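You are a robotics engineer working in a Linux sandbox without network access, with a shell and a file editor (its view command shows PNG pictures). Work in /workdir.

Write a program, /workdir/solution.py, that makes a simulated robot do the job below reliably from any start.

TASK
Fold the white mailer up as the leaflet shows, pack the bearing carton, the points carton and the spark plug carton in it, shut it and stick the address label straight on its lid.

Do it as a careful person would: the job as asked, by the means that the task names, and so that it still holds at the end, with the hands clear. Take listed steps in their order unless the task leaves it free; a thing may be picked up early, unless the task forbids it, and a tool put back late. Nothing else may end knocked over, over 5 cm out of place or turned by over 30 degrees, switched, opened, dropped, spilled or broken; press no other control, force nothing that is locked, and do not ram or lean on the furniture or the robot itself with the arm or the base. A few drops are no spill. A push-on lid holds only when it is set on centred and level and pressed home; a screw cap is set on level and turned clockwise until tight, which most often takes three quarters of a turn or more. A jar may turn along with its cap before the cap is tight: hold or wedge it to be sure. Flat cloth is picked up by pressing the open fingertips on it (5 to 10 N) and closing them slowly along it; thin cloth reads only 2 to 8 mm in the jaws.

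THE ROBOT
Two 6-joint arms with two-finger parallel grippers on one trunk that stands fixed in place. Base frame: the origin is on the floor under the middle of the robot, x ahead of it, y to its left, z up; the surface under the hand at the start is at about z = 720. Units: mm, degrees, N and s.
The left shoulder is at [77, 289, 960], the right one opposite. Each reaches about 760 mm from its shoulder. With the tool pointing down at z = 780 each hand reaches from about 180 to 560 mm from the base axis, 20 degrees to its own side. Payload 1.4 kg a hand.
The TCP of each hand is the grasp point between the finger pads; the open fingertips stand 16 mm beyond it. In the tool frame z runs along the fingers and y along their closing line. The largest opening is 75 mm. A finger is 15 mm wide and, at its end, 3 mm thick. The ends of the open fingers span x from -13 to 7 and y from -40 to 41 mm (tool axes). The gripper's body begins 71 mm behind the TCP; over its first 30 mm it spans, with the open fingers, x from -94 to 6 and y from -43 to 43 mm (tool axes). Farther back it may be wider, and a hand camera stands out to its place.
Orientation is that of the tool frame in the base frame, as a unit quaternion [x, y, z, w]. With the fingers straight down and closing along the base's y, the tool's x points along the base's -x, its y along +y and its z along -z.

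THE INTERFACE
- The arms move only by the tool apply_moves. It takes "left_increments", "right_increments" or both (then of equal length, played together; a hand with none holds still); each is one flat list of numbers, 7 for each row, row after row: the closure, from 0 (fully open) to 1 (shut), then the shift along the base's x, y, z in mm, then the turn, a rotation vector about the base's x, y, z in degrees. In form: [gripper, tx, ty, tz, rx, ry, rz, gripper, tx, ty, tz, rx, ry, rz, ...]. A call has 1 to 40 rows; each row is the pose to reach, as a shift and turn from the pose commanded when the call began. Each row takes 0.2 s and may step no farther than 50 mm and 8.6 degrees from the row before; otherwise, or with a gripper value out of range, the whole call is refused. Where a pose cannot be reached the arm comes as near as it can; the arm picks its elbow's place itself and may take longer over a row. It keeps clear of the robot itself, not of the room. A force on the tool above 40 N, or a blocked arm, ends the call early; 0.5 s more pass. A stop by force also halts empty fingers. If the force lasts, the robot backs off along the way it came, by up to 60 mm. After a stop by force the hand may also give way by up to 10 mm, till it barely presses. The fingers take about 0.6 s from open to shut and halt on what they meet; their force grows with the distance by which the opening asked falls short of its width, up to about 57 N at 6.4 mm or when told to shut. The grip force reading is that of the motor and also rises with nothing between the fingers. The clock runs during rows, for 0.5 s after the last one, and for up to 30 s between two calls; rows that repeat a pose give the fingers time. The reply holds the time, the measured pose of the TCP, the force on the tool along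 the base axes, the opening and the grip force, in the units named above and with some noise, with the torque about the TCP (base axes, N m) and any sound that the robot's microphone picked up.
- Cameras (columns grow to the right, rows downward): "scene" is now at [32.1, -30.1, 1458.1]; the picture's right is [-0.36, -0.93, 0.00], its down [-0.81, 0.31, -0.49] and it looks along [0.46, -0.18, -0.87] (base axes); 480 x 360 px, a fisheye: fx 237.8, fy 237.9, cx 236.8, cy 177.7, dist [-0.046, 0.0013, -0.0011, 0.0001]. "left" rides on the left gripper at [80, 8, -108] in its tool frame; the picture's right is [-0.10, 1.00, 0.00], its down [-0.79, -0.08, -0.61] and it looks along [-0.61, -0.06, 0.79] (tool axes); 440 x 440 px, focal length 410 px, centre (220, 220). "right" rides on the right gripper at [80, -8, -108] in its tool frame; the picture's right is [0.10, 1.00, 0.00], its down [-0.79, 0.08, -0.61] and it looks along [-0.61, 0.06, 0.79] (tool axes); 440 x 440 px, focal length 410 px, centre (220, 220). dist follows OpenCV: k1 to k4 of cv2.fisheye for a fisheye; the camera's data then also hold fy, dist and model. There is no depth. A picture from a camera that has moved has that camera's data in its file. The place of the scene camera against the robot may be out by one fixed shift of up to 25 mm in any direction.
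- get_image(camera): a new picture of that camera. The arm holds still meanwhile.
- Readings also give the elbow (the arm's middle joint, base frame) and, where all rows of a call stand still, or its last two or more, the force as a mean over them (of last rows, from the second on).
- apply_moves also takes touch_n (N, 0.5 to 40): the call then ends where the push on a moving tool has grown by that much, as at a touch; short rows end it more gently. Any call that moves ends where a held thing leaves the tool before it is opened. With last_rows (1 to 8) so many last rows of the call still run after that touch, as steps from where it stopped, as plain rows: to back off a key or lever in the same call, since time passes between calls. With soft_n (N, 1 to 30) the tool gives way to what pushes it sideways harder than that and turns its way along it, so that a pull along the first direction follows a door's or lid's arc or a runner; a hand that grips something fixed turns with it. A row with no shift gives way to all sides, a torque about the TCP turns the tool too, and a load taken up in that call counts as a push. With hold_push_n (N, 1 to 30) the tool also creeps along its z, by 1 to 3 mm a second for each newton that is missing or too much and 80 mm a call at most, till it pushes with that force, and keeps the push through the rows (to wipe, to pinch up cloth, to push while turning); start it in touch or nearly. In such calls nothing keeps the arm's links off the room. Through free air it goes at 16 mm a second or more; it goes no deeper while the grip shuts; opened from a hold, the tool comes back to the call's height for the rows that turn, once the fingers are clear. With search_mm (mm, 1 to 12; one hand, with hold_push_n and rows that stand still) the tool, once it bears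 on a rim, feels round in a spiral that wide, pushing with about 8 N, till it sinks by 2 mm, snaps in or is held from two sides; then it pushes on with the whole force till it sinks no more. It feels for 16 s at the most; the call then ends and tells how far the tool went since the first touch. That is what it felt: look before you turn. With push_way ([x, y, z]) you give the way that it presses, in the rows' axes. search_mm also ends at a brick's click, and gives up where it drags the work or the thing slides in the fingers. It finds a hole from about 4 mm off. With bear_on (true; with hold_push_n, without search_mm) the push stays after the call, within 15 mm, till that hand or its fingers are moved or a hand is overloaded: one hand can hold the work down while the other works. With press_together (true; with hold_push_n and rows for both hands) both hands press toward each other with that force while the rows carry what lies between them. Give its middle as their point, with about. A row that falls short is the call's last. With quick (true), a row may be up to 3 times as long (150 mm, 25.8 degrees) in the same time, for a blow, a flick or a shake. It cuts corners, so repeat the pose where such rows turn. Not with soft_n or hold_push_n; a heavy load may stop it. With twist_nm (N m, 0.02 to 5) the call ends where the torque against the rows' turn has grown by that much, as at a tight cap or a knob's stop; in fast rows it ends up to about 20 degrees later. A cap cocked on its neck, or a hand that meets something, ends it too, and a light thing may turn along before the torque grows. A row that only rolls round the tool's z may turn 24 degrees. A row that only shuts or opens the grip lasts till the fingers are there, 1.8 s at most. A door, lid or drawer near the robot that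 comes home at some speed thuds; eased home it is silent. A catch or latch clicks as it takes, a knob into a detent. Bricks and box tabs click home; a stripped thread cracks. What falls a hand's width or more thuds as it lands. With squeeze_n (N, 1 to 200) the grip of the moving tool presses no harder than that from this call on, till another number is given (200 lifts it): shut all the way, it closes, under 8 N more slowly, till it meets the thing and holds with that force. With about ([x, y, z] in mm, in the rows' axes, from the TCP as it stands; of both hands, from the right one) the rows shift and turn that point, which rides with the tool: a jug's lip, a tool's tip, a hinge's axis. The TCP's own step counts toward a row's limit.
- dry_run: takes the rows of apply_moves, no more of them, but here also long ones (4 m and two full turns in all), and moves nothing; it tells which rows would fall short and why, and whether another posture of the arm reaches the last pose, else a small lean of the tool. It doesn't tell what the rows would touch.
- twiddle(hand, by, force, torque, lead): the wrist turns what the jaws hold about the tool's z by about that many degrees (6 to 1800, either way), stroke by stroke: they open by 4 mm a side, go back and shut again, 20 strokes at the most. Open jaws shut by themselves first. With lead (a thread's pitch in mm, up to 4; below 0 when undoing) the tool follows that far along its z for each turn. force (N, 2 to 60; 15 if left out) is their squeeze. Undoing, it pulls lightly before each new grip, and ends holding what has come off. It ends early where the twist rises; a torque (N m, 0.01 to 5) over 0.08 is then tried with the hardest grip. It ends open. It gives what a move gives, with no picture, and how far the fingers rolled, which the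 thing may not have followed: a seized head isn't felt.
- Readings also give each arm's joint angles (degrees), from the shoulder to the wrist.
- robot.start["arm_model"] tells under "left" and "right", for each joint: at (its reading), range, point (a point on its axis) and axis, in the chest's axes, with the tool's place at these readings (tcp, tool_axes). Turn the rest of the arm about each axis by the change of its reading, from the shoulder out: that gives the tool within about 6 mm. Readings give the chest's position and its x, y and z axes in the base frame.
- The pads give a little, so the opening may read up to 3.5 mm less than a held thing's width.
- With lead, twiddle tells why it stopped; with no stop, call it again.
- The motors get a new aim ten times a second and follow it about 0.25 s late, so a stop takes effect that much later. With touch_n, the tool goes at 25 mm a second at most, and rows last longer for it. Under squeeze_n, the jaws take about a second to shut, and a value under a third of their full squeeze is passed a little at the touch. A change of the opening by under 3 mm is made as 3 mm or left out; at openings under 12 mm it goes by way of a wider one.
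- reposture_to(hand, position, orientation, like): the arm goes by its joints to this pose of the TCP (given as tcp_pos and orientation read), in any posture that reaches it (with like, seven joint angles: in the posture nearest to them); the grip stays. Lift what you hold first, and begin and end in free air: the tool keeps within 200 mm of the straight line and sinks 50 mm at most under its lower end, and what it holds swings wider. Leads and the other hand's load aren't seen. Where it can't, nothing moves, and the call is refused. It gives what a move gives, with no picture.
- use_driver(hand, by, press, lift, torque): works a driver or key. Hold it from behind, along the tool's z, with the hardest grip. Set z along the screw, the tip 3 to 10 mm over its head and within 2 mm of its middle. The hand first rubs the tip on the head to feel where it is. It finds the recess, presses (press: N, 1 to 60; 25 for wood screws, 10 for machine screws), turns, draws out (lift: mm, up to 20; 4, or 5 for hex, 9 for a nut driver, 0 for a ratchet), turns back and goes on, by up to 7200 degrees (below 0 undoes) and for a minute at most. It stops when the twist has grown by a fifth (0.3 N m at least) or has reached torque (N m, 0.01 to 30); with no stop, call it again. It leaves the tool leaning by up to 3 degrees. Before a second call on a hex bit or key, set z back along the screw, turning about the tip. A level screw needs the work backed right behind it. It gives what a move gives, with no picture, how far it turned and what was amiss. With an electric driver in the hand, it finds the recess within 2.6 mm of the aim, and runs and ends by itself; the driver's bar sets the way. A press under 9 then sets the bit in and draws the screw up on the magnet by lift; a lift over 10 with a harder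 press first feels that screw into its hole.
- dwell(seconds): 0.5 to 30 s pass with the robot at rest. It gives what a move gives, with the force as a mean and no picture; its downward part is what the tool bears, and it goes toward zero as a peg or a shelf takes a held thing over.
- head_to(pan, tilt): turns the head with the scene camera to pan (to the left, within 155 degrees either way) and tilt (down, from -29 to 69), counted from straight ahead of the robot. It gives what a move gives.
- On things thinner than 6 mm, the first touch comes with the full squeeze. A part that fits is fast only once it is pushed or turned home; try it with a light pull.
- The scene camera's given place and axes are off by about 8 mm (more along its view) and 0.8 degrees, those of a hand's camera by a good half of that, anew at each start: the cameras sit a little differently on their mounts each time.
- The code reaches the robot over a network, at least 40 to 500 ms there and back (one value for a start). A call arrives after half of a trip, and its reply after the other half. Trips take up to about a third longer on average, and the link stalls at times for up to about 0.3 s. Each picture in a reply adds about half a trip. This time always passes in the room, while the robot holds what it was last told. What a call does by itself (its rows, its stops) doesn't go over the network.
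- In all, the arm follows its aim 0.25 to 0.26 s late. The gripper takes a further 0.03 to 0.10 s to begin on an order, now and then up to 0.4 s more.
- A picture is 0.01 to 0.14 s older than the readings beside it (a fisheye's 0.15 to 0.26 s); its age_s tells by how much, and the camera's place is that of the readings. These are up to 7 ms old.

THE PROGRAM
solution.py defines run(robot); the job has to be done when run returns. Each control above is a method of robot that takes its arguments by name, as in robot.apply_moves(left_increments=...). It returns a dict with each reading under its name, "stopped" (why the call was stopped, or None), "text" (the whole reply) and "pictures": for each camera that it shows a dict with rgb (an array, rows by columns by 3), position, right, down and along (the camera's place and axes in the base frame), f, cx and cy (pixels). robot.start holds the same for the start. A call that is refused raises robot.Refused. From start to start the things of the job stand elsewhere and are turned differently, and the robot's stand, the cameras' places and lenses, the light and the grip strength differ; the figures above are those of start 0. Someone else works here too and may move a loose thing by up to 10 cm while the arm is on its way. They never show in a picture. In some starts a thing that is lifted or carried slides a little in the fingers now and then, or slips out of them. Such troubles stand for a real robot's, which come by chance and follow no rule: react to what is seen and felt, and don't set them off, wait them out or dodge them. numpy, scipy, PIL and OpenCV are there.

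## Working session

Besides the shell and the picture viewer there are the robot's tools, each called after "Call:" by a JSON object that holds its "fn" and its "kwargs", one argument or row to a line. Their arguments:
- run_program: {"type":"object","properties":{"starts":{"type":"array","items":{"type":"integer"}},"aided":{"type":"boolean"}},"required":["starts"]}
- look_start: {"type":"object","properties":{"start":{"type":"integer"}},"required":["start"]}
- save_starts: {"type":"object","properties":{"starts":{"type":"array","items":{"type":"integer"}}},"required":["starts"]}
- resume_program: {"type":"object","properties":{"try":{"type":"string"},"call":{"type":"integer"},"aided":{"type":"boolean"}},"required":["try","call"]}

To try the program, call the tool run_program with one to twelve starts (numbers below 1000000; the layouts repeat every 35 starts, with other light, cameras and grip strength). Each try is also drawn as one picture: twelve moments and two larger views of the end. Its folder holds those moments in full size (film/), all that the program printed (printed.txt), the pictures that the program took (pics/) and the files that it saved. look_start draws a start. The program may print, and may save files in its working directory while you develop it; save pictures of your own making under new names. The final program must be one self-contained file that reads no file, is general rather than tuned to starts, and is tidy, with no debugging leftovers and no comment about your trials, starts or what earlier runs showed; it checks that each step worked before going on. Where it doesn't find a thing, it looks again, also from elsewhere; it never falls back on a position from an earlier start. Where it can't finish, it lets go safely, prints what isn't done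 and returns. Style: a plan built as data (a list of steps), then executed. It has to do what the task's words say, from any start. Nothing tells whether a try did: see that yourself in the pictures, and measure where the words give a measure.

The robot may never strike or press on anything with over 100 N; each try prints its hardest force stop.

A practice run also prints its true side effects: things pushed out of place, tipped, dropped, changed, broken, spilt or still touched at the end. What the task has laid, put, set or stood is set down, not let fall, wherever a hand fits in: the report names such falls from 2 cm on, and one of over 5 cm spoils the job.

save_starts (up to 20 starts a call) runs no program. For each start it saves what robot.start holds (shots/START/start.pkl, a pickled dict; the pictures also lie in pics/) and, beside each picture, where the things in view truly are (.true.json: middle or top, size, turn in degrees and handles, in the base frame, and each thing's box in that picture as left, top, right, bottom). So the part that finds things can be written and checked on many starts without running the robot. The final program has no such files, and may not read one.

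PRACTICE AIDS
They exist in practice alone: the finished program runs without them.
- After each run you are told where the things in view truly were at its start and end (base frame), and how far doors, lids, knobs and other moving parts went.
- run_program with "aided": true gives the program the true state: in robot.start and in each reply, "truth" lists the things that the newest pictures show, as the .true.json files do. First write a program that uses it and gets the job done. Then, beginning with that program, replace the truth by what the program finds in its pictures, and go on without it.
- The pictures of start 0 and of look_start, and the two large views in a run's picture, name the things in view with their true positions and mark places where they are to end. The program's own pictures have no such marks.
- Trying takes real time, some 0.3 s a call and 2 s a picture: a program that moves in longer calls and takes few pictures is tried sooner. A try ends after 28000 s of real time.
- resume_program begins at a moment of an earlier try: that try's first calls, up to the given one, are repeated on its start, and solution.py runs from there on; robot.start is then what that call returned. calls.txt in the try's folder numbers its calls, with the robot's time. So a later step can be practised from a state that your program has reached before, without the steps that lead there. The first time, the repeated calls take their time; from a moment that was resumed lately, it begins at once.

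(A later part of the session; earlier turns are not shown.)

Call:
{"fn": "resume_program", "kwargs": {
  "try": "046_start18",
  "call": 82,
  "aided": true
}}

```text
start 18: the program ran to its end; ended at 335 s after 96 calls; force stops 0; side effects: none; picture: runs/070_start18/film.png
truly, at the start (base frame, mm): white mailer middle [434.0, 31.0, 721.0], turned -88.0 degrees; bearing carton middle [612.0, 225.0, 729.0], turned 66.0 degrees; white mailer inside top [438.0, 31.0, 723.0], turned -88.0 degrees; points carton middle [446.0, -271.0, 730.0], turned -70.0 degrees; spark plug carton middle [565.0, 334.0, 732.0], turned -166.0 degrees; address label middle [598.0, -321.0, 795.0], turned -72.0 degrees; white mailer right front ear middle [347.0, -100.0, 721.0], turned to -0.0 degrees (shut 90.0, open 0.0); white mailer front wall middle [342.0, 28.0, 721.0], turned to 0.0 degrees (shut 90.0, open 0.0); white mailer right outer wall middle [438.0, -103.0, 721.0], turned to 0.0 degrees (shut 90.0, open 0.0); white mailer right wall top middle [439.0, -137.0, 721.0], turned to 0.0 degrees (shut 90.0, open 0.0); white mailer right inner wall middle [440.0, -171.0, 721.0], turned to 0.0 degrees (shut 90.0, open 0.0); white mailer left front ear middle [339.0, 155.0, 721.0], turned to -0.0 degrees (shut 90.0, open 0.0); white mailer right back ear middle [529.0, -94.0, 721.0], turned to 0.0 degrees (shut 90.0, open 0.0); white mailer left inner wall middle [428.0, 232.0, 721.0], turned to 0.0 degrees (shut 90.0, open 0.0); white mailer back wall middle [526.0, 33.0, 721.0], turned to -0.0 degrees (shut 90.0, open 0.0); white mailer left outer wall middle [430.0, 164.0, 721.0], turned to 0.0 degrees (shut 90.0, open 0.0)
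truly, at the end (base frame, mm): white mailer middle [447.0, 36.0, 722.0], turned -85.0 degrees; bearing carton middle [395.0, 443.0, 729.0], turned 40.0 degrees; white mailer inside top [451.0, 37.0, 723.0], turned -85.0 degrees; points carton middle [446.0, -271.0, 730.0], turned -70.0 degrees; spark plug carton middle [565.0, 334.0, 732.0], turned -166.0 degrees; address label middle [598.0, -321.0, 795.0], turned -72.0 degrees; white mailer left inner wall middle [428.0, 237.0, 722.0], turned to -0.0 degrees (shut 90.0, open 0.0); white mailer left wall top middle [432.0, 203.0, 722.0], turned to 0.1 degrees (shut 90.0, open 0.0); white mailer left front ear middle [345.0, 155.0, 722.0], turned to 0.0 degrees (shut 90.0, open 0.0)
truly, parts that move: white mailer right front ear turns from 90 (shut) to 0 (open) degrees: -0 at the start, -0 to -0 on the way, 0 at the end; white mailer front wall turns from 90 (shut) to 0 (open) degrees: 0 at the start, 0 to 0 on the way, 0 at the end; white mailer right outer wall turns from 90 (shut) to 0 (open) degrees: 0 at the start, 0 to 0 on the way, -0 at the end; white mailer right wall top turns from 90 (shut) to 0 (open) degrees: 0 at the start, 0 to 0.1 on the way, 0.1 at the end; white mailer right inner wall turns from 90 (shut) to 0 (open) degrees: 0 at the start, 0 to 0 on the way, -0 at the end; white mailer left front ear turns from 90 (shut) to 0 (open) degrees: -0 at the start, -0 to -0 on the way, 0 at the end; white mailer right back ear turns from 90 (shut) to 0 (open) degrees: 0 at the start, 0 to 0 on the way, 0 at the end; white mailer left inner wall turns from 90 (shut) to 0 (open) degrees: 0 at the start, 0 to 0 on the way, -0 at the end
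[85] start | LfE=0 LinW=0 LWtop=0 RinW=0 | [434, 31, 721] yaw -88 tilt 0
[98] drag l [-1.3 -2.4  4.2] F[-1.9 -3.1  9.1] w75 g0 
[103] one | LfE=0 LinW=0 LWtop=0 RinW=0 | [434, 31, 721] yaw -88 tilt 0
   wanted [434.  31.] -108.0
[115] drag l [-4.5  1.5  6.9] F[5.5 1.  8.8] w74 g0 
[119] one | LfE=0 LinW=0 LWtop=0 | [435, 41, 722] yaw -89 tilt 0
   wanted [433.  61.] -88.0
[132] drag l [-166.8    0.7    4.3] F[0.2 0.9 7.3] w75 g0 
[136] one | LfE=0 LinW=0 LWtop=0 | [436, 41, 722] yaw -89 tilt 0
   wanted [478.4  47.5] -74.0
[152] drag l [-122.2  -50.1    6.5] F[-1.4  3.8  6.5] w0 g42 
[153] drag r [122.   62.2   3.6] F[ 0.9 -4.7  4.9] w0 g42 
[157] two | LfE=0 LinW=0 LoutW=0 LWtop=0 | [442, 44, 722] yaw -73 tilt 0
   wanted [436.  41.] -64.0
[173] drag l [-107.7   71.4    6.1] F[-0.6 -1.1  0.6] w0 g42 
[174] drag r [133.3 -51.3   5.6] F[0.3 3.6 3.3] w0 g42 
[178] two | LfE=0 LinW=0 LWtop=0 | [447, 36, 722] yaw -85 tilt 0
   wanted [444.9  34.4] -98.0
```

```bash
cd /workdir && ls && wc -l src/* dev/*.py && cat src/a_geom.py src/b_arm.py
```

```text
__pycache__
dev
pics
runs
shots
solution.py
src
start0
v
   144 src/a_geom.py
   293 src/b_arm.py
    54 src/b_box.py
   157 src/c_see.py
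    73 src/d_cal.py
    93 src/e_job.py
   293 src/f_fold.py
   135 src/g_lid.py
    40 dev/back1.py
    29 dev/back2_ears.py
    17 dev/cam.py
    94 dev/devlib.py
    71 dev/fit0.py
    34 dev/full.py
    12 dev/full1.py
    20 dev/holdscan.py
    12 dev/kfit.py
    40 dev/kin.py
    21 dev/label0.py
     6 dev/lay.py
    15 dev/lidscan.py
    70 dev/mock.py
    32 dev/pack0.py
    19 dev/plans.py
    40 dev/region.py
    51 dev/scan.py
    54 dev/shape.py
    16 dev/sheet.py
    34 dev/side1.py
    10 dev/why.py
    17 dev/x.py
    34 dev/x0.py
    22 dev/x1.py
    38 dev/x2.py
    26 dev/x3.py
  2116 total
"""Fold a roll-end mailer, pack three cartons in it, shut it and stick the label on its lid.

Lengths are in mm, angles in degrees. A pose is a 4 x 4 matrix. The mailer's frame has its origin
on the table under the middle of the floor panel, x to the mailer's right and y toward its lid.
"""
import re

import cv2
import numpy as np
from scipy.ndimage import map_coordinates
from scipy.optimize import least_squares
from scipy.spatial.transform import Rotation

TABLE = 720.0
CARD = 2.8
UP = np.array([0.0, 0.0, 1.0])


class Failed(Exception):
    """A step could not be done."""


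# ---------------------------------------------------------------- geometry

def unit(v):
    v = np.asarray(v, float)
    return v / np.linalg.norm(v, axis=-1, keepdims=True)


def wrap(angle):
    return (angle + 180.0) % 360.0 - 180.0


def cos(angle):
    return np.cos(np.radians(angle))


def sin(angle):
    return np.sin(np.radians(angle))


def shift(x=0.0, y=0.0, z=0.0):
    T = np.eye(4)
    T[:3, 3] = x, y, z
    return T


def turn(axis, angle):
    T = np.eye(4)
    i, j = (axis + 1) % 3, (axis + 2) % 3
    T[i, i] = T[j, j] = cos(angle)
    T[j, i] = sin(angle)
    T[i, j] = -T[j, i]
    return T


def rx(angle):
    return turn(0, angle)


def ry(angle):
    return turn(1, angle)


def rz(angle):
    return turn(2, angle)


def nudge(v):
    """The pose given by a shift v[:3] and a rotation vector v[3:]."""
    T = shift(*v[:3])
    T[:3, :3] = cv2.Rodrigues(np.radians(np.asarray(v[3:6], float)))[0]
    return T


def rotvec(R):
    return Rotation.from_matrix(R[:3, :3]).as_rotvec(degrees=True)


def inv(T):
    I = np.eye(4)
    I[:3, :3] = T[:3, :3].T
    I[:3, 3] = -I[:3, :3] @ T[:3, 3]
    return I


def apply(T, points):
    return np.asarray(points, float) @ T[:3, :3].T + T[:3, 3]


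def rotate(T, vectors):
    return np.asarray(vectors, float) @ T[:3, :3].T


def yaw_of(T):
    return np.degrees(np.arctan2(T[1, 0], T[0, 0]))


def on_table(x, y, yaw):
    return shift(x, y, TABLE) @ rz(yaw)


def blend(A, B, s):
    """The pose at the share s of the way from A to B."""
    T = nudge(np.r_[0, 0, 0, s * rotvec(B @ inv(A))]) @ A
    T[:3, 3] = A[:3, 3] + s * (B[:3, 3] - A[:3, 3])
    return T


def gap(A, B):
    """The distance and the angle between two poses."""
    return np.linalg.norm(A[:3, 3] - B[:3, 3]), np.linalg.norm(rotvec(B @ inv(A)))


def tool(point, along, camera_side):
    """The pose of the fingertips at point, with the fingers running along the given direction."""
    z = unit(along)
    x = unit(np.asarray(camera_side, float) - z * np.dot(camera_side, z))
    T = shift(*point)
    T[:3, :3] = np.c_[x, np.cross(z, x), z]
    return T


def heading(azimuth, dip, roll):
    """The fingers point toward azimuth and dip below level; at roll 0 the camera is over them."""
    return rz(azimuth) @ ry(90 + dip) @ rz(180 + roll)


def by_finger(T, toward, width):
    """The pose at which one finger, the one farthest toward the given way, has its tip where T has its origin."""
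    return T @ shift(0, -np.sign(T[:3, 1] @ toward) * (width / 2 + 2), 0)


def between(x, table):
    """The rest of a table's row, interpolated at the value x of its first column."""
    table = np.asarray(table, float)
    return [np.interp(x, table[:, 0], column) for column in table.T[1:]]


def steps(first, last, step):
    """Even steps, none longer than step, from just after first to last."""
    return np.linspace(first, last, int(abs(last - first) / step - 1e-9) + 2)[1:]


# ---------------------------------------------------------------- arms

JOINT_RANGE = np.array([[-148, 173], [-88, 118], [2, 175], [-88, 88], [2, 178], [-118, 118]], float)
FRICTION = np.array([0.28, 1.08, 0.68, 0.6, 0.62, 0.62])     # how far each joint trails its aim
STIFFNESS = np.array([80.0, 80.0, 80.0, 10.0, 10.0, 10.0])   # N m / rad
YIELD = 0.6                                                  # the share of the sag that a push causes too
OPEN = 75.0
TIP = shift(1, 0, 16)                                        # between the fingertips, from the TCP
FLANGE = shift(166.3, 0, -44) @ ry(90)

# What an arm's readings are off by, and how far that may be: joint zeros, sag under the arm's own
# weight, the place and lean of its foot, and the seat of its camera.
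ZERO, SAG, FOOT, MOUNT, GEAR = slice(0, 6), slice(6, 12), slice(12, 18), slice(18, 24), slice(24, 30)
ARM_MEAN = np.r_[np.zeros(6), 0, 0.07, 0.15, 1.0, 2.0, 0.5, np.zeros(4), -1.0, 0, np.zeros(12)]
ARM_SPREAD = np.r_[1.5, 1.5, 1.5, 3, 3, 3, 0.01, 0.05, 0.15, 0.5, 0.8, 0.5, 8, 5, 4, 0.5, 0.6, 0.01,
                   6, 4, 8, 0.6, 0.6, 0.6, 0.4, 0.2, 0.3, 0.3, 0.5, 0.1]


def chain(side, q):
    """The TCP's pose, and a point on each joint's axis and that axis, for the joint angles q."""
    links = ((shift(60, 300 * side, 960), 2, -side, q[0]), (shift(20), 1, 1, q[1]),
             (shift(z=264), 1, 1, q[2] - 90), (shift(245, 0, 60), 1, 1, q[3]),
             (shift(74), 2, side, q[4] - 90), (np.eye(4), 0, -side, q[5]))
    T, points, axes = np.eye(4), [], []
    for link, axis, sign, angle in links:
        T = T @ link @ turn(axis, sign * angle)
        points.append(T[:3, 3])
        axes.append(sign * T[:3, axis])
    return T @ FLANGE, np.array(points), np.array(axes)


def joints_for(side, T):
    """The joint angles for a TCP pose, and the room left to the nearest limit (below 0: out of reach)."""
    wrist = apply(T, [-44, 0, -166.3]) - [60, 300 * side, 960]
    swing = np.degrees(np.arctan2(wrist[1], wrist[0]))
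    z, wrist = rotate(rz(-swing), [T[:3, 2], wrist])
    q5 = 90 + side * np.degrees(np.arcsin(np.clip(z[1], -1, 1)))
    pitch = wrap(np.degrees(np.arctan2(-z[2], z[0])) - 90) + 90
    x, y = wrist[0] - 20 - 74 * cos(pitch), wrist[2] + 74 * sin(pitch)
    upper, fore, span = 264.0, np.hypot(245, 60), np.hypot(x, y)
    bend = np.arccos(np.clip((span ** 2 - upper ** 2 - fore ** 2) / (2 * upper * fore), -1, 1))
    q2 = np.degrees(np.arctan2(x, y) - np.arctan2(fore * np.sin(bend), upper + fore * np.cos(bend)))
    q3 = np.degrees(bend + np.arctan2(60, 245))
    roll = inv(rz(swing) @ ry(pitch) @ rz(side * (q5 - 90))) @ T @ ry(-90)
    q = np.array([-side * swing, q2, q3, pitch - q2 - q3 + 90, q5,
                  -side * np.degrees(np.arctan2(roll[2, 1], roll[1, 1]))])
    return q, min((q - JOINT_RANGE[:, 0]).min(), (JOINT_RANGE[:, 1] - q).min(), upper + fore - span)


def pose_of(position, *axes):
    T = shift(*position)
    u, _, v = np.linalg.svd(np.array(axes, float).T)
    T[:3, :3] = u @ v
    return T


class Arm:
    """One arm: its readings, what it was last told, and where its fingertips truly are."""

    def __init__(self, name, reply):
        self.name, self.side = name, 1 if name == "left" else -1
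        self.errors = ARM_MEAN.copy()
        self.read(reply)
        picture = reply["pictures"][name]
        self.lens = inv(chain(self.side, self.q)[0]) @ pose_of(
            picture["position"], picture["right"], picture["down"], picture["along"])
        self.aim = self.q.copy()        # the joint angles last commanded
        self.lead = np.zeros(6)         # the part of the aim that overcomes the joints' friction
        self.goal = self.q.copy()       # the readings wanted
        self.push = np.zeros(6)         # the force and the torque (N mm) wanted at the fingertips
        self.extra = np.zeros(3)        # the part of that force that keeps them on their path
        self.width = self.opening

    def read(self, reply):
        if self.name + "_joint angles" in reply:
            self.q = np.delete(np.array(reply[self.name + "_joint angles"], float), 2)
            self.opening = reply[self.name + "_opening"]
            self.grip_force = reply[self.name + "_finger_force"]
            self.force = np.array(reply.get(self.name + "_mean force", reply[self.name + "_force"]), float)

    def bent(self, q, errors):
        """How far the links stand from the readings q."""
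        T, points, axes = chain(self.side, q)
        weights = ((8.0, apply(T, [-35, 0, -120]), 6), (10.0, (points[2] + points[3]) / 2, 3), (5.0, points[3], 3))
        load = sum((np.arange(6) < reach) * (axes * np.cross(at - points, -newtons * UP)).sum(1)
                   for newtons, at, reach in weights) / 1000
        return errors[ZERO] + errors[SAG] * load + errors[GEAR] * (q - [30, 25, 90, 50, 90, 0]) / 60

    def foot(self, errors):
        shoulder = shift(60, 300 * self.side, 960)
        return shoulder @ nudge(errors[FOOT]) @ inv(shoulder)

    def tcp(self, q, errors):
        return self.foot(errors) @ chain(self.side, q + self.bent(q, errors))[0]

    def camera(self, q, errors):
        return self.tcp(q, errors) @ self.lens @ nudge(errors[MOUNT])

    def tip_at(self, q):
        return self.tcp(q, self.errors) @ TIP

    @property
    def tip(self):
        torque = np.radians(self.aim - self.lead - self.q) * STIFFNESS
        return self.tip_at(self.q - YIELD * self.errors[SAG] * torque)

    @property
    def wanted(self):
        return self.tip_at(self.goal)

    def solve(self, tip):
        """The readings at which the fingertips truly have this pose, and the room left to the limits."""
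        true, room = joints_for(self.side, inv(self.foot(self.errors)) @ tip @ inv(TIP))
        q = true - self.bent(true - self.errors[ZERO], self.errors)
        return q, min(room, (q - JOINT_RANGE[:, 0]).min(), (JOINT_RANGE[:, 1] - q).min())

    def give(self, q, push):
        """How far the joints' aim has to lie beyond q for the fingertips to push with this force and torque."""
        T, points, axes = chain(self.side, q)
        torque = (axes * (np.cross((T @ TIP)[:3, 3] - points, push[:3]) + push[3:])).sum(1) / 1000
        return np.degrees(torque / STIFFNESS) + YIELD * self.errors[SAG] * torque

    def softness(self):
        """How far the fingertips give way, in mm for each newton, as a 3 x 3 matrix."""
        return np.array([self.tip_at(self.goal + self.give(self.goal, push))[:3, 3] - self.wanted[:3, 3]
                         for push in np.eye(6)[:3]]).T


class Way:
    """A stretch of one hand's motion: where it ends, and its opening and push there.

    Along the direction loose, Rig.follow lets the push alone rule.
    """

    def __init__(self, tip=None, width=None, push=None, joints=None, loose=(0, 0, 0)):
        self.tip, self.width, self.joints, self.loose = tip, width, joints, np.array(loose, float)
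        self.push = None if push is None else np.r_[push, np.zeros(6 - len(push))]

    def placed(self, frame, side):
        """This Way, given in frame, in the base frame; for side -1 its mirror image."""
        T = frame @ np.diag([side, 1, 1, 1])
        tip = None if self.tip is None else T @ self.tip @ np.diag([1, side, 1, 1])
        push = None if self.push is None else np.r_[rotate(T, self.push[:3]), side * rotate(T, self.push[3:])]
        return Way(tip, self.width, push, self.joints, rotate(T, self.loose))


def as_way(step):
    return step if isinstance(step, Way) else Way(step)


SLACK = Way(push=(0, 0, 0))


class Rig:
    """The robot's two arms, moved so that the true fingertips follow given paths."""

    def __init__(self, robot):
        self.robot = robot
        self.left, self.right = Arm("left", robot.start), Arm("right", robot.start)
        self.arms = (self.left, self.right)
        self.heard = ""

    def call(self, control, **arguments):
        reply = getattr(self.robot, control)(**arguments)
        for arm in self.arms:
            arm.read(reply)
        self.heard += str(reply.get("heard") or "")
        return reply

    def wait(self, seconds=0.5):
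        self.call("dwell", seconds=seconds)

    def send(self, aims, **options):
        """Plays rows of (joint aims, opening) for one or both arms."""
        arms, rows = list(aims), list(zip(*aims.values()))
        while rows:
            last, played = [(arm.aim, arm.width) for arm in arms], []
            for number, row in enumerate(rows):
                steps = max(max(np.divide(gap(chain(arm.side, a[0])[0], chain(arm.side, b[0])[0]), (45, 7.5)))
                            for arm, a, b in zip(arms, last, row))
                for s in np.linspace(0, 1, int(steps) + 2)[1:]:
                    played.append((number + (s == 1), [(a[0] + s * (b[0] - a[0]), b[1]) for a, b in zip(last, row)]))
                last = row
            played, increments = played[:40], {}
            for k, arm in enumerate(arms):
                origin, flat = chain(arm.side, arm.aim)[0], []
                for _, row in played:
                    arm.aim, arm.width = row[k]
                    T = chain(arm.side, arm.aim)[0]
                    flat += [1 - arm.width / OPEN, *(T[:3, 3] - origin[:3, 3]), *rotvec(T @ inv(origin))]
                increments[arm.name + "_increments"] = [float(v) for v in flat]
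            reply = self.call("apply_moves", **increments, **options)
            trouble = reply["stopped"] or next((key for key in reply if "out of reach" in key), None)
            if trouble:
                self.resume(arms)
                if "left the tool" not in trouble:
                    raise Failed("a move was cut short: " + trouble)
                played = played[:int(re.search(r"row (\d+)", trouble).group(1))]
            rows = rows[min(played[-1][0], len(rows) - bool(trouble)):]

    def resume(self, moving):
        """A stop makes both arms slack; the one that stood still takes up its push again."""
        held = {arm: [(arm.aim, arm.width)] for arm in self.arms if arm not in moving}
        for arm in self.arms:
            arm.aim = arm.q.copy()
        if held:
            self.send(held)

    def grip(self, arm, width, squeeze=200):
        self.send({arm: [(arm.aim, width)]}, squeeze_n=squeeze)

    def swing(self, targets, speed=200.0):
        """Takes hands through free air, by their joints, to the given poses."""
        self.move({arm: [Way(width=way.width, joints=arm.solve(way.tip)[0])]
                   for arm, way in zip(targets, map(as_way, targets.values()))}, speed)

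    def move(self, paths, speed=120.0, **options):
        """Moves one or both hands through lists of Ways, stretch by stretch in step."""
        paths = {arm: list(map(as_way, ways)) for arm, ways in paths.items()}
        aims = {arm: [] for arm in paths}
        state = {arm: (arm.goal, arm.width, arm.push, arm.lead) for arm in paths}
        for k in range(max(map(len, paths.values()))):
            ways = {arm: ways[k] if k < len(ways) else Way() for arm, ways in paths.items()}
            count = max(self.rows_for(arm, state[arm], way, speed) for arm, way in ways.items())
            for arm, way in ways.items():
                q0, width0, push0, lead = state[arm]
                width = width0 if way.width is None else way.width
                push = push0 if way.push is None else way.push
                q, begin = q0, arm.tip_at(q0)
                for s in np.arange(1, count + 1) / count:
                    last = q
                    if way.joints is not None:
                        q = q0 + s * (way.joints - q0)
                    elif way.tip is not None:
                        q, room = arm.solve(blend(begin, way.tip, s))
                        if room < 1.5:
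                            raise Failed("the %s hand can't reach %s" % (arm.name, way.tip[:3, 3].round()))
                    lead = np.clip(lead + 12 * (q - last), -FRICTION, FRICTION)
                    aims[arm].append((q + lead + arm.give(q, push0 + s * (push - push0)),
                                      width0 + s * (width - width0)))
                state[arm] = q, width, push, lead
        for arm in paths:
            arm.goal, _, arm.push, arm.lead = state[arm]
            arm.extra = arm.extra * arm.push.any()
        self.send(aims, **options)

    def follow(self, paths, most=6.0, speed=80.0, **options):
        """As move, but with up to so many newtons more, where the work holds the fingertips off their path."""
        for k in range(max(map(len, paths.values()))):
            step = {}
            for arm, ways in paths.items():
                way = as_way(ways[min(k, len(ways) - 1)])
                firm = np.eye(3) - np.outer(way.loose, way.loose)
                extra = firm @ (arm.extra + 0.8 * np.linalg.solve(
                    firm @ arm.softness() @ firm + np.eye(3), (arm.wanted - arm.tip)[:3, 3]))
                arm.extra = extra * min(1.0, most / max(np.linalg.norm(extra), 1e-6))
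                step[arm] = [Way(way.tip, way.width, np.r_[arm.extra, 0, 0, 0] + (0 if way.push is None else way.push))]
            self.move(step, speed, **options)

    @staticmethod
    def rows_for(arm, state, way, speed):
        q0, width, push, _ = state
        begin = arm.tip_at(q0)
        end = way.tip if way.tip is not None else begin if way.joints is None else arm.tip_at(way.joints)
        distance, angle = gap(begin, end)
        swing = np.abs(arm.solve(end)[0] - q0).max()
        rows = max(distance / (0.2 * speed), max(angle, swing) / min(0.05 * speed, 5.0))
        if way.joints is not None:
            rows = max(rows, np.abs(way.joints - q0)[:3].sum() / (0.025 * speed))
        if way.width is not None:
            rows = max(rows, abs(way.width - width) / (0.4 * speed))
        if way.push is not None:
            rows = max(rows, np.linalg.norm((way.push - push) / [2, 2, 2, 150, 150, 150]))
        return max(1, int(np.ceil(rows)))

    def settle(self, *arms, within=0.8, tries=4):
        """Trims the aim of free hands till the readings are the wanted ones."""
        for _ in range(tries):
            self.wait()
            aims = {}
            for arm in arms:
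                distance, angle = gap(arm.tip, arm.wanted)
                if distance > within or angle > within:
                    miss = arm.goal - arm.q
                    onward = np.sign(miss) == np.sign(arm.lead)
                    trimmed = np.where(onward, arm.lead + miss, np.sign(miss) * 0.85 * FRICTION)
                    arm.lead = np.where(np.abs(miss) > 0.12, np.clip(trimmed, -3, 3), arm.lead)
                    aims[arm] = [(arm.goal + arm.lead + arm.give(arm.goal, arm.push), arm.width)]
            if not aims:
                return
            self.send(aims)
```

```bash
cd /workdir && cat src/b_box.py src/c_see.py src/d_cal.py src/e_job.py
```

```text
# ---------------------------------------------------------------- the mailer

def mirrored(half):
    return list(half) + [(-x, y) for x, y in half[::-1] if x]


def flipped(outline, sx=1, sy=1):
    return [(sx * x, sy * y) for x, y in outline[::sx * sy]]


def list_panels():
    """Each panel of the flat blank: its parent, a point of its crease, the way it runs from there, its outline."""
    panels = {
        "floor": (None, None, None, mirrored([(103.3, -61.5), (103.3, 61.5)])),
        "front": ("floor", (0, -61.5), (0, -1), mirrored(
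            [(0, -111.5), (4, -112.3), (7.2, -114.5), (9.3, -118), (10, -122.3), (99.8, -122.3), (99.8, -61.5)])),
        "back": ("floor", (0, 61.5), (0, 1), mirrored([(99.8, 61.5), (99.8, 122.4)])),
        "lid": ("back", (0, 122.4), (0, 1), mirrored([(92, 122.4), (92, 242.4)])),
        "tuck": ("lid", (0, 242.4), (0, 1), mirrored(
            [(87.8, 242.4), (87.8, 277), (86.3, 283.5), (82, 290), (76, 294.8), (68, 297.3)]))}
    ear = [(99.8, 64.3), (153.7, 64.3), (157.6, 68), (157.6, 104.2), (133, 118.4), (99.8, 120.7)]
    for side, s in (("left", -1), ("right", 1)):
        for name, parent, x, outline in (
                ("front ear", "front", 99.8, flipped(ear, 1, -1)), ("back ear", "back", 99.8, ear),
                ("outer", "floor", 103.3, [(103.3, -63.3), (164.3, -63.3), (164.3, 63.3), (103.3, 63.3)]),
                ("top", side + " outer", 164.3, [(164.3, -59), (171.1, -59), (171.1, 59), (164.3, 59)]),
                ("inner", side + " top", 171.1, [(171.1, -59), (230.3, -56), (230.3, 56), (171.1, 59)]),
                ("wing", "lid", 92, [(92, 123.5), (97, 123.5), (101, 126.7), (109, 130.6), (115.3, 135.3), (121.7, 141.5),
                                     (133.6, 157), (144.2, 176), (144.2, 217.7), (92, 235.8)])):
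            panels[side + " " + name] = parent, (s * x, 0), (s, 0), flipped(outline, s)
    return panels


PANELS = list_panels()


def flat_crease(name):
    """A frame on a panel's crease in the flat blank: x runs out along the panel, z to the mailer's inside."""
    _, point, way, _ = PANELS[name]
    return shift(*point, CARD / 2) @ rz(np.degrees(np.arctan2(way[1], way[0])))


def folded(name, angles):
    """The pose that takes a panel's points from the flat blank to their place with the creases at these angles."""
    if PANELS[name][0] is None:
        return np.eye(4)
    return crease(name, angles) @ ry(-angles.get(name, 0.0)) @ inv(flat_crease(name))


def crease(name, angles):
    """Where that frame of a panel's crease is with the other creases at these angles."""
    return folded(PANELS[name][0], angles) @ flat_crease(name)


# ---------------------------------------------------------------- pictures

class View:
    """A picture with the pose of the camera that took it."""

    def __init__(self, picture):
        self.rgb = picture["rgb"].astype(np.float32)
        self.pose = pose_of(picture["position"], picture["right"], picture["down"], picture["along"])
        self.focal = np.array([picture["f"], picture.get("fy", picture["f"])])
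        self.centre = np.array([picture["cx"], picture["cy"]]) - 0.5
        self.fisheye = picture.get("dist")
        self.free = np.ones(self.rgb.shape[:2], np.float32)     # 0 where the hand hides the room

    def project(self, points, pose=None):
        p = apply(inv(self.pose if pose is None else pose), points)
        if self.fisheye is None:
            return p[..., :2] / np.maximum(p[..., 2:], 1e-3) * self.focal + self.centre
        radius = np.maximum(np.hypot(p[..., 0], p[..., 1]), 1e-9)
        angle = np.arctan2(radius, p[..., 2])
        bent = angle * np.polyval([*self.fisheye[::-1], 1], angle ** 2)
        return p[..., :2] * (bent / radius)[..., None] * self.focal + self.centre

    def plan(self, frame, xs, ys, image=None):
        """The picture as seen square on to the plane z = 0 of frame: rows run along ys, columns along xs."""
        x, y = np.meshgrid(xs, ys)
        uv = self.project(apply(frame, np.stack([x, y, 0 * x], -1))).astype(np.float32)
        return cv2.remap(self.rgb if image is None else image, uv[..., 0], uv[..., 1], cv2.INTER_LINEAR)


def sample(image, uv):
    return map_coordinates(image, [uv[..., 1], uv[..., 0]], order=1, cval=0.0)


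def blur(image, sigma):
    return cv2.GaussianBlur(np.asarray(image, np.float32), (0, 0), sigma)


def edge_points(polygon, step=4.0, closed=True):
    """Points along a counter-clockwise outline in the plane z = 0, and the outward normals there."""
    polygon = np.asarray(polygon, float)
    points, normals = [], []
    for a, b in zip(polygon if closed else polygon[:-1], np.roll(polygon, -1, 0)):
        count = int(np.linalg.norm(b - a) / step)
        for s in (np.arange(count) + 0.5) / max(count, 1):
            points.append([*(a + s * (b - a)), 0])
            normals.append([*unit([(b - a)[1], (a - b)[0]]), 0])
    return np.array(points), np.array(normals)


BLANK = mirrored([
    (0, -111.5), (4, -112.3), (7.2, -114.5), (9.3, -118), (10, -122.3), (99.5, -122.3), (100, -120.5), (133, -118),
    (157.6, -104.1), (157.6, -68), (153.7, -64.3), (153.7, -63.3), (165, -63.3), (165, -59), (230.3, -56), (230.3, -44),
    (233, -43), (233, -22), (230.3, -21), (230.3, 21), (233, 22), (233, 43), (230.3, 44), (230.3, 56), (165, 59.2),
    (165, 63.3), (153.7, 63.3), (153.7, 64.3), (157.6, 68), (157.6, 104.3), (133, 118.7), (101, 120.8), (100, 122.4),
    (97, 123.5), (101, 126.7), (109, 130.6), (115.3, 135.3), (121.7, 141.5), (133.6, 157), (144.2, 176), (144.2, 217.7),
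    (94, 235.2), (93.5, 242.5), (87.8, 242.5), (87.8, 277), (86.3, 283.5), (82, 290), (76, 294.8), (68, 297.3), (0, 297.3)])
SLOTS = [[(x - 1.9, y - 12.3), (x - 1.9, y + 12.3), (x + 1.9, y + 12.3), (x + 1.9, y - 12.3)]
         for x in (-96.5, 96.5) for y in (-32, 32)]
BLANK_EDGE, BLANK_NORMAL = (np.vstack(part) for part in zip(*map(edge_points, [BLANK] + SLOTS)))
BLANK_EDGE[:, 2] = CARD


def whiteness(view):
    """About 1 on white card and about 0.3 on the table."""
    blue = blur(view.rgb[..., 2], 0.7)
    return blue / np.percentile(blue[view.free > 0], 90 if view.fisheye is None else 95)


def find_edges(view, image, points, normals, reach, least=0.15, pose=None):
    """Seeks, across each model edge, the steepest outward fall of image: which are found, where, and the way across."""
    uv = view.project(points, pose)
    across = unit(view.project(points + normals[0], pose) - uv + 1e-9)
    along = unit(view.project(points + normals[1], pose) - uv + 1e-9)
    across = unit(across - along * (across * along).sum(1, keepdims=True) + 1e-9)
    steps = np.arange(-reach - 1, reach + 1.01, 0.25)
    line = uv[:, None] + across[:, None] * steps[:, None]
    profile = sample(image, line)
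    fall = profile[:, :-8] - profile[:, 8:]
    best = fall.argmax(1)
    found = (fall.max(1) > least) & (sample(view.free, line).min(1) > 0.99) & (best > 0) & (best < fall.shape[1] - 1)
    return found, uv + across * steps[4:-4][best][:, None], across


def fit_edges(view, image, model, x, spread, reaches, least=0.15):
    """Fits the parameters x of model(x) -> (points, (normals, tangents)) to the edges in a picture.

    Gives the parameters, the information on them and the share of the visible edge that fits.
    """
    prior = np.array(x, float)
    for reach in reaches:
        points, normals = model(x)
        found, seen, across = find_edges(view, image, points, normals, reach, least)
        if found.sum() < 12:
            return prior, np.zeros((len(x), len(x))), 0.0

        def misses(x):
            return ((view.project(model(x)[0][found]) - seen[found]) * across[found]).sum(1)

        for _ in range(3):
            miss = misses(x)
            slope = np.array([misses(x + d) - miss for d in np.eye(len(x)) * 0.01]).T / 0.01
            weight = 1 / (1 + (miss / (0.25 * reach)) ** 2)
            information = slope.T @ (weight[:, None] * slope)
            x = x - np.linalg.solve(information + np.diag(spread ** -2.0),
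                                    slope.T @ (weight * miss) + (x - prior) / spread ** 2)
    visible = sample(view.free, view.project(model(x)[0])) > 0.99
    return x, information, (np.abs(misses(x)) < 1).sum() / max(visible.sum(), 1)


def blank_model(frame_of):
    def model(x):
        T = frame_of(x)
        return apply(T, BLANK_EDGE), (rotate(T, BLANK_NORMAL), rotate(T, np.cross(UP, BLANK_NORMAL)))
    return model


def find_blank(view):
    """The flat blank's frame from a scene picture, and the share of its outline that is seen there."""
    pitch = 5.0
    xs, ys = np.arange(-150, 1101, pitch), np.arange(-650, 751, pitch)
    white = whiteness(view)
    plan = view.plan(shift(z=TABLE), xs, ys, np.clip((white - 0.45) * 6, 0, 1))
    half, best = 66, (-np.inf,)
    for yaw in range(-180, 180, 4):
        inside = np.zeros((2 * half + 1,) * 2, np.float32)
        corners = np.array(BLANK) @ rz(yaw)[:2, :2].T / pitch + half
        cv2.fillPoly(inside, [np.round(corners * 8).astype(np.int32)], 1.0, shift=3)
        scores = cv2.matchTemplate(plan, blur(inside, 0.8) - blur(inside, 3), cv2.TM_CCORR)
        _, score, _, (i, j) = cv2.minMaxLoc(scores)
        best = max(best, (score, xs[i + half], ys[j + half], yaw))
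    x, _, share = fit_edges(view, white, blank_model(lambda x: on_table(*x)), np.array(best[1:], float),
                            np.array([20.0, 20, 5]), (5, 4, 3, 3))
    return on_table(*x), share


def match_blank(view, frame, search):
    """Where the blank seems to lie for this view's camera pose: its frame, the information on it, the share seen."""
    white = whiteness(view)
    pivot = view.pose[:3, 3] + view.pose[:3, 2] * (TABLE - view.pose[2, 3]) / min(view.pose[2, 2], -0.5)
    frame_of = lambda x: shift(*pivot) @ nudge(x) @ shift(*-pivot) @ frame
    x, best = np.zeros(6), -np.inf
    soft = blur(np.clip((white - 0.45) * 5, 0, 1), 2)
    grid = np.arange(-search, search + 1, 3.0)
    shifts = np.array([(a, b, 0) for a in grid for b in grid])
    for yaw in np.arange(-int(search / 7.5), int(search / 7.5) + 1) * 1.5:
        points, (normals, _) = blank_model(frame_of)(np.r_[np.zeros(5), yaw])
        outer, inner = (view.project((points + d * normals)[::3] + shifts[:, None]) for d in (3, -3))
        scores = ((sample(soft, inner) - sample(soft, outer)) * sample(view.free, outer) * sample(view.free, inner)).sum(1)
        if scores.max() > best:
            best, x = scores.max(), np.r_[shifts[scores.argmax()], 0, 0, yaw]
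    reaches = (14, 10, 7, 5, 3, 2, 2) if view.fisheye is None else (4, 3, 3, 2, 2)
    x, _, _ = fit_edges(view, white, blank_model(frame_of), x, np.array([50.0, 50, 30, 8, 8, 8]), reaches)
    frame = frame_of(x)
    _, information, share = fit_edges(view, white, blank_model(lambda x: frame @ nudge(x)), np.zeros(6), np.ones(6), (2,))
    return frame, information, share


# ---------------------------------------------------------------- calibration

class Survey:
    """Works out the errors of the arms and cameras from pictures of the flat blank."""

    def __init__(self, arms):
        self.arms = arms
        self.places = []            # x, y and yaw of the blank, each time that it has lain still
        self.sightings = []
        self.tips = {}              # where each hand's camera shows its open fingertips
        self.scene_error = np.zeros(6)

    def add(self, arm, view, given, frame, information):
        """Notes a sighting by an arm's camera, or by the scene camera, whose pose is read as given."""
        slack = np.diag([0.5, 0.5, 0.5, 0.15, 0.15, 0.15]) ** 2
        weight = np.linalg.cholesky(np.linalg.inv(np.linalg.inv(information + 1e-4 * np.eye(6)) + slack)).T
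        self.sightings.append((arm, given, inv(view.pose) @ frame, weight, len(self.places) - 1))

    def solve(self):
        count = len(ARM_MEAN)
        for_arm = {arm: slice(k * count, (k + 1) * count) for k, arm in enumerate(self.arms)}
        scene, places = slice(2 * count, 2 * count + 6), slice(2 * count + 6, None)
        mean = np.r_[ARM_MEAN, ARM_MEAN, np.zeros(6)]
        spread = np.r_[ARM_SPREAD, ARM_SPREAD, 14, 14, 16, 0.8, 0.8, 0.8]

        def misses(x, sighting):
            arm, given, seen, weight, place = sighting
            camera = given @ nudge(x[scene]) if arm is None else arm.camera(given, x[for_arm[arm]])
            T = inv(camera @ seen) @ on_table(*x[places][3 * place:3 * place + 3])
            return weight @ np.r_[T[:3, 3], rotvec(T)]

        def tip_misses(x, arm):
            view, pixels = self.tips[arm]
            return (view.project(OPEN_TIPS, arm.lens @ nudge(x[for_arm[arm]][MOUNT])) - pixels).ravel() / 1.2

        x = np.r_[self.arms[0].errors, self.arms[1].errors, self.scene_error, np.ravel(self.places)]
        index = np.arange(len(x))
        terms = [(misses, s, np.r_[index[scene if s[0] is None else for_arm[s[0]]], index[places][3 * s[4]:3 * s[4] + 3]])
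                 for s in self.sightings] + [(tip_misses, arm, index[for_arm[arm]][MOUNT]) for arm in self.tips]
        for _ in range(3):
            normal = np.diag(np.r_[spread ** -2.0, np.full(len(x) - len(spread), 1e-6)])
            gradient = np.r_[(x[:len(mean)] - mean) / spread ** 2, np.zeros(len(x) - len(spread))]
            sizes = []
            for function, item, used in terms:
                miss = function(x, item)
                slope = np.array([function(x + 0.01 * (index == k), item) - miss for k in used]).T / 0.01
                weight = 1 / np.sqrt(1 + miss @ miss / 25)
                normal[np.ix_(used, used)] += weight * slope.T @ slope
                gradient[used] += weight * slope.T @ miss
                sizes.append(np.linalg.norm(miss))
            x = x - np.linalg.solve(normal, gradient)
        for arm in self.arms:
            arm.errors = x[for_arm[arm]]
        self.scene_error, self.places = x[scene], list(x[places].reshape(-1, 3))
        return np.array(sizes)


def find_tips(views):
    """The pixels of the two fingertips, from pictures of one hand's camera with its fingers open."""
    bright = blur(np.max([v.rgb[..., 0] / np.percentile(v.rgb[..., 0], 90) for v in views], 0), 0.7)
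    dark = cv2.morphologyEx((bright < 0.62).astype(np.uint8), cv2.MORPH_OPEN, np.ones((3, 3)))
    labels = cv2.connectedComponents(dark)[1]
    hand = (dark > 0) & np.isin(labels, labels[-40])
    tips = []
    for first in (0, hand.shape[1] // 2):
        rows, columns = np.nonzero(hand[:, first:first + hand.shape[1] // 2])
        tips.append([first + columns[rows <= rows.min() + 3].mean(), rows.min() - 0.5])
    return np.array(tips), hand


OPEN_TIPS = np.array([[5.5, -39.5, 16], [5.5, 39.5, 16]])


# ---------------------------------------------------------------- the job

HEAD = dict(pan=0.0, tilt=58.0)


class Job:
    """The robot, and what it knows of the things on the table."""

    def __init__(self, robot):
        self.rig = Rig(robot)
        self.left, self.right = self.arms = self.rig.arms
        self.survey = Survey(self.arms)
        self.masks = {}
        self.frame = None           # the mailer's

    def other(self, arm):
        return self.right if arm is self.left else self.left

    def look(self, arm=None):
        """A picture from an arm's camera or from the scene camera, with its corrected pose."""
        name = arm.name if arm else "scene"
        self.rig.wait()
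        view = View(self.rig.call("get_image", camera=name)["pictures"][name])
        if arm:
            view.given, view.pose = arm.q, arm.camera(arm.q, arm.errors)
            view.free = self.masks.get(arm, view.free)
        else:
            view.given, view.pose = view.pose, view.pose @ nudge(self.survey.scene_error)
        return view

    # Paths at the mailer are given in its frame and as for the left hand; the right hand mirrors them.

    def placed(self, paths):
        return {arm: [as_way(way).placed(self.frame, arm.side) for way in ways] for arm, ways in paths.items()}

    def move(self, arm, *ways, **options):
        self.rig.move(self.placed({arm: ways}), **options)

    def follow(self, arm, *ways, **options):
        self.rig.follow(self.placed({arm: ways}), **options)

    def swing(self, arm, way):
        self.rig.swing({arm: self.placed({arm: [way]})[arm][0]})

    def draw_back(self, arm, distance, **options):
        self.rig.move({arm: [SLACK, arm.wanted @ shift(z=-distance)]}, **options)

    def park(self, *arms):
        self.rig.swing({arm: tool((230, 500 * arm.side, 930), -UP, rotate(rz(45 * arm.side), (-1, 0, 0))) for arm in arms})

    def survey_poses(self, arm, count):
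        """Varied poses, well over the table, from which a hand's camera sees the blank."""
        random, poses = np.random.default_rng(0), []
        while len(poses) < count:
            T = rz(random.uniform(-80, 20) * arm.side) @ ry(180 - random.uniform(-20, 45)) @ rx(random.uniform(-25, 25))
            T = T @ rz(random.uniform(-100, 100))
            camera = T @ inv(TIP) @ arm.lens
            target = apply(self.frame, [random.uniform(-130, 130), random.uniform(-60, 170), 0])
            T[:3, 3] = target - rotate(camera, [0, -0.2, 1]) * random.uniform(230, 340) - camera[:3, 3]
            q, room = arm.solve(T)
            if room > 12 and camera[2, 2] < -0.55 and T[2, 3] > TABLE + 115 and 230 < T[0, 3] < 620:
                poses.append(q)
        route = [arm.goal]
        while poses:
            route.append(poses.pop(int(np.argmin([np.abs(q - route[-1]).max() for q in poses]))))
        return route[1:]

    def calibrate(self):
        self.rig.call("head_to", **HEAD)
        self.park(*self.arms)
        view = self.look()
        self.frame, share = find_blank(view)
        self.survey.places.append([*self.frame[:2, 3], yaw_of(self.frame)])
        self.survey.add(None, view, view.given, *match_blank(view, self.frame, 3)[:2])
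        for arm in self.arms:
            views = []
            for q in self.survey_poses(arm, 10):
                self.rig.move({arm: [Way(joints=q, width=OPEN)]}, 200)
                views.append(self.look(arm))
            self.park(arm)
            tips, hand = find_tips(views)
            self.survey.tips[arm] = views[0], tips
            self.masks[arm] = 1 - cv2.dilate(hand.astype(np.float32), np.ones((7, 7)))
            for k, view in enumerate(views):
                view.free, view.pose = self.masks[arm], arm.camera(view.given, arm.errors)
                frame, information, share = match_blank(view, on_table(*self.survey.places[-1]), 45 if k < 3 else 15)
                if share > 0.7:
                    self.survey.add(arm, view, view.given, frame, information)
                    sizes = self.survey.solve()
        print(sizes.round(1))
        self.frame = on_table(*self.survey.places[-1])
```

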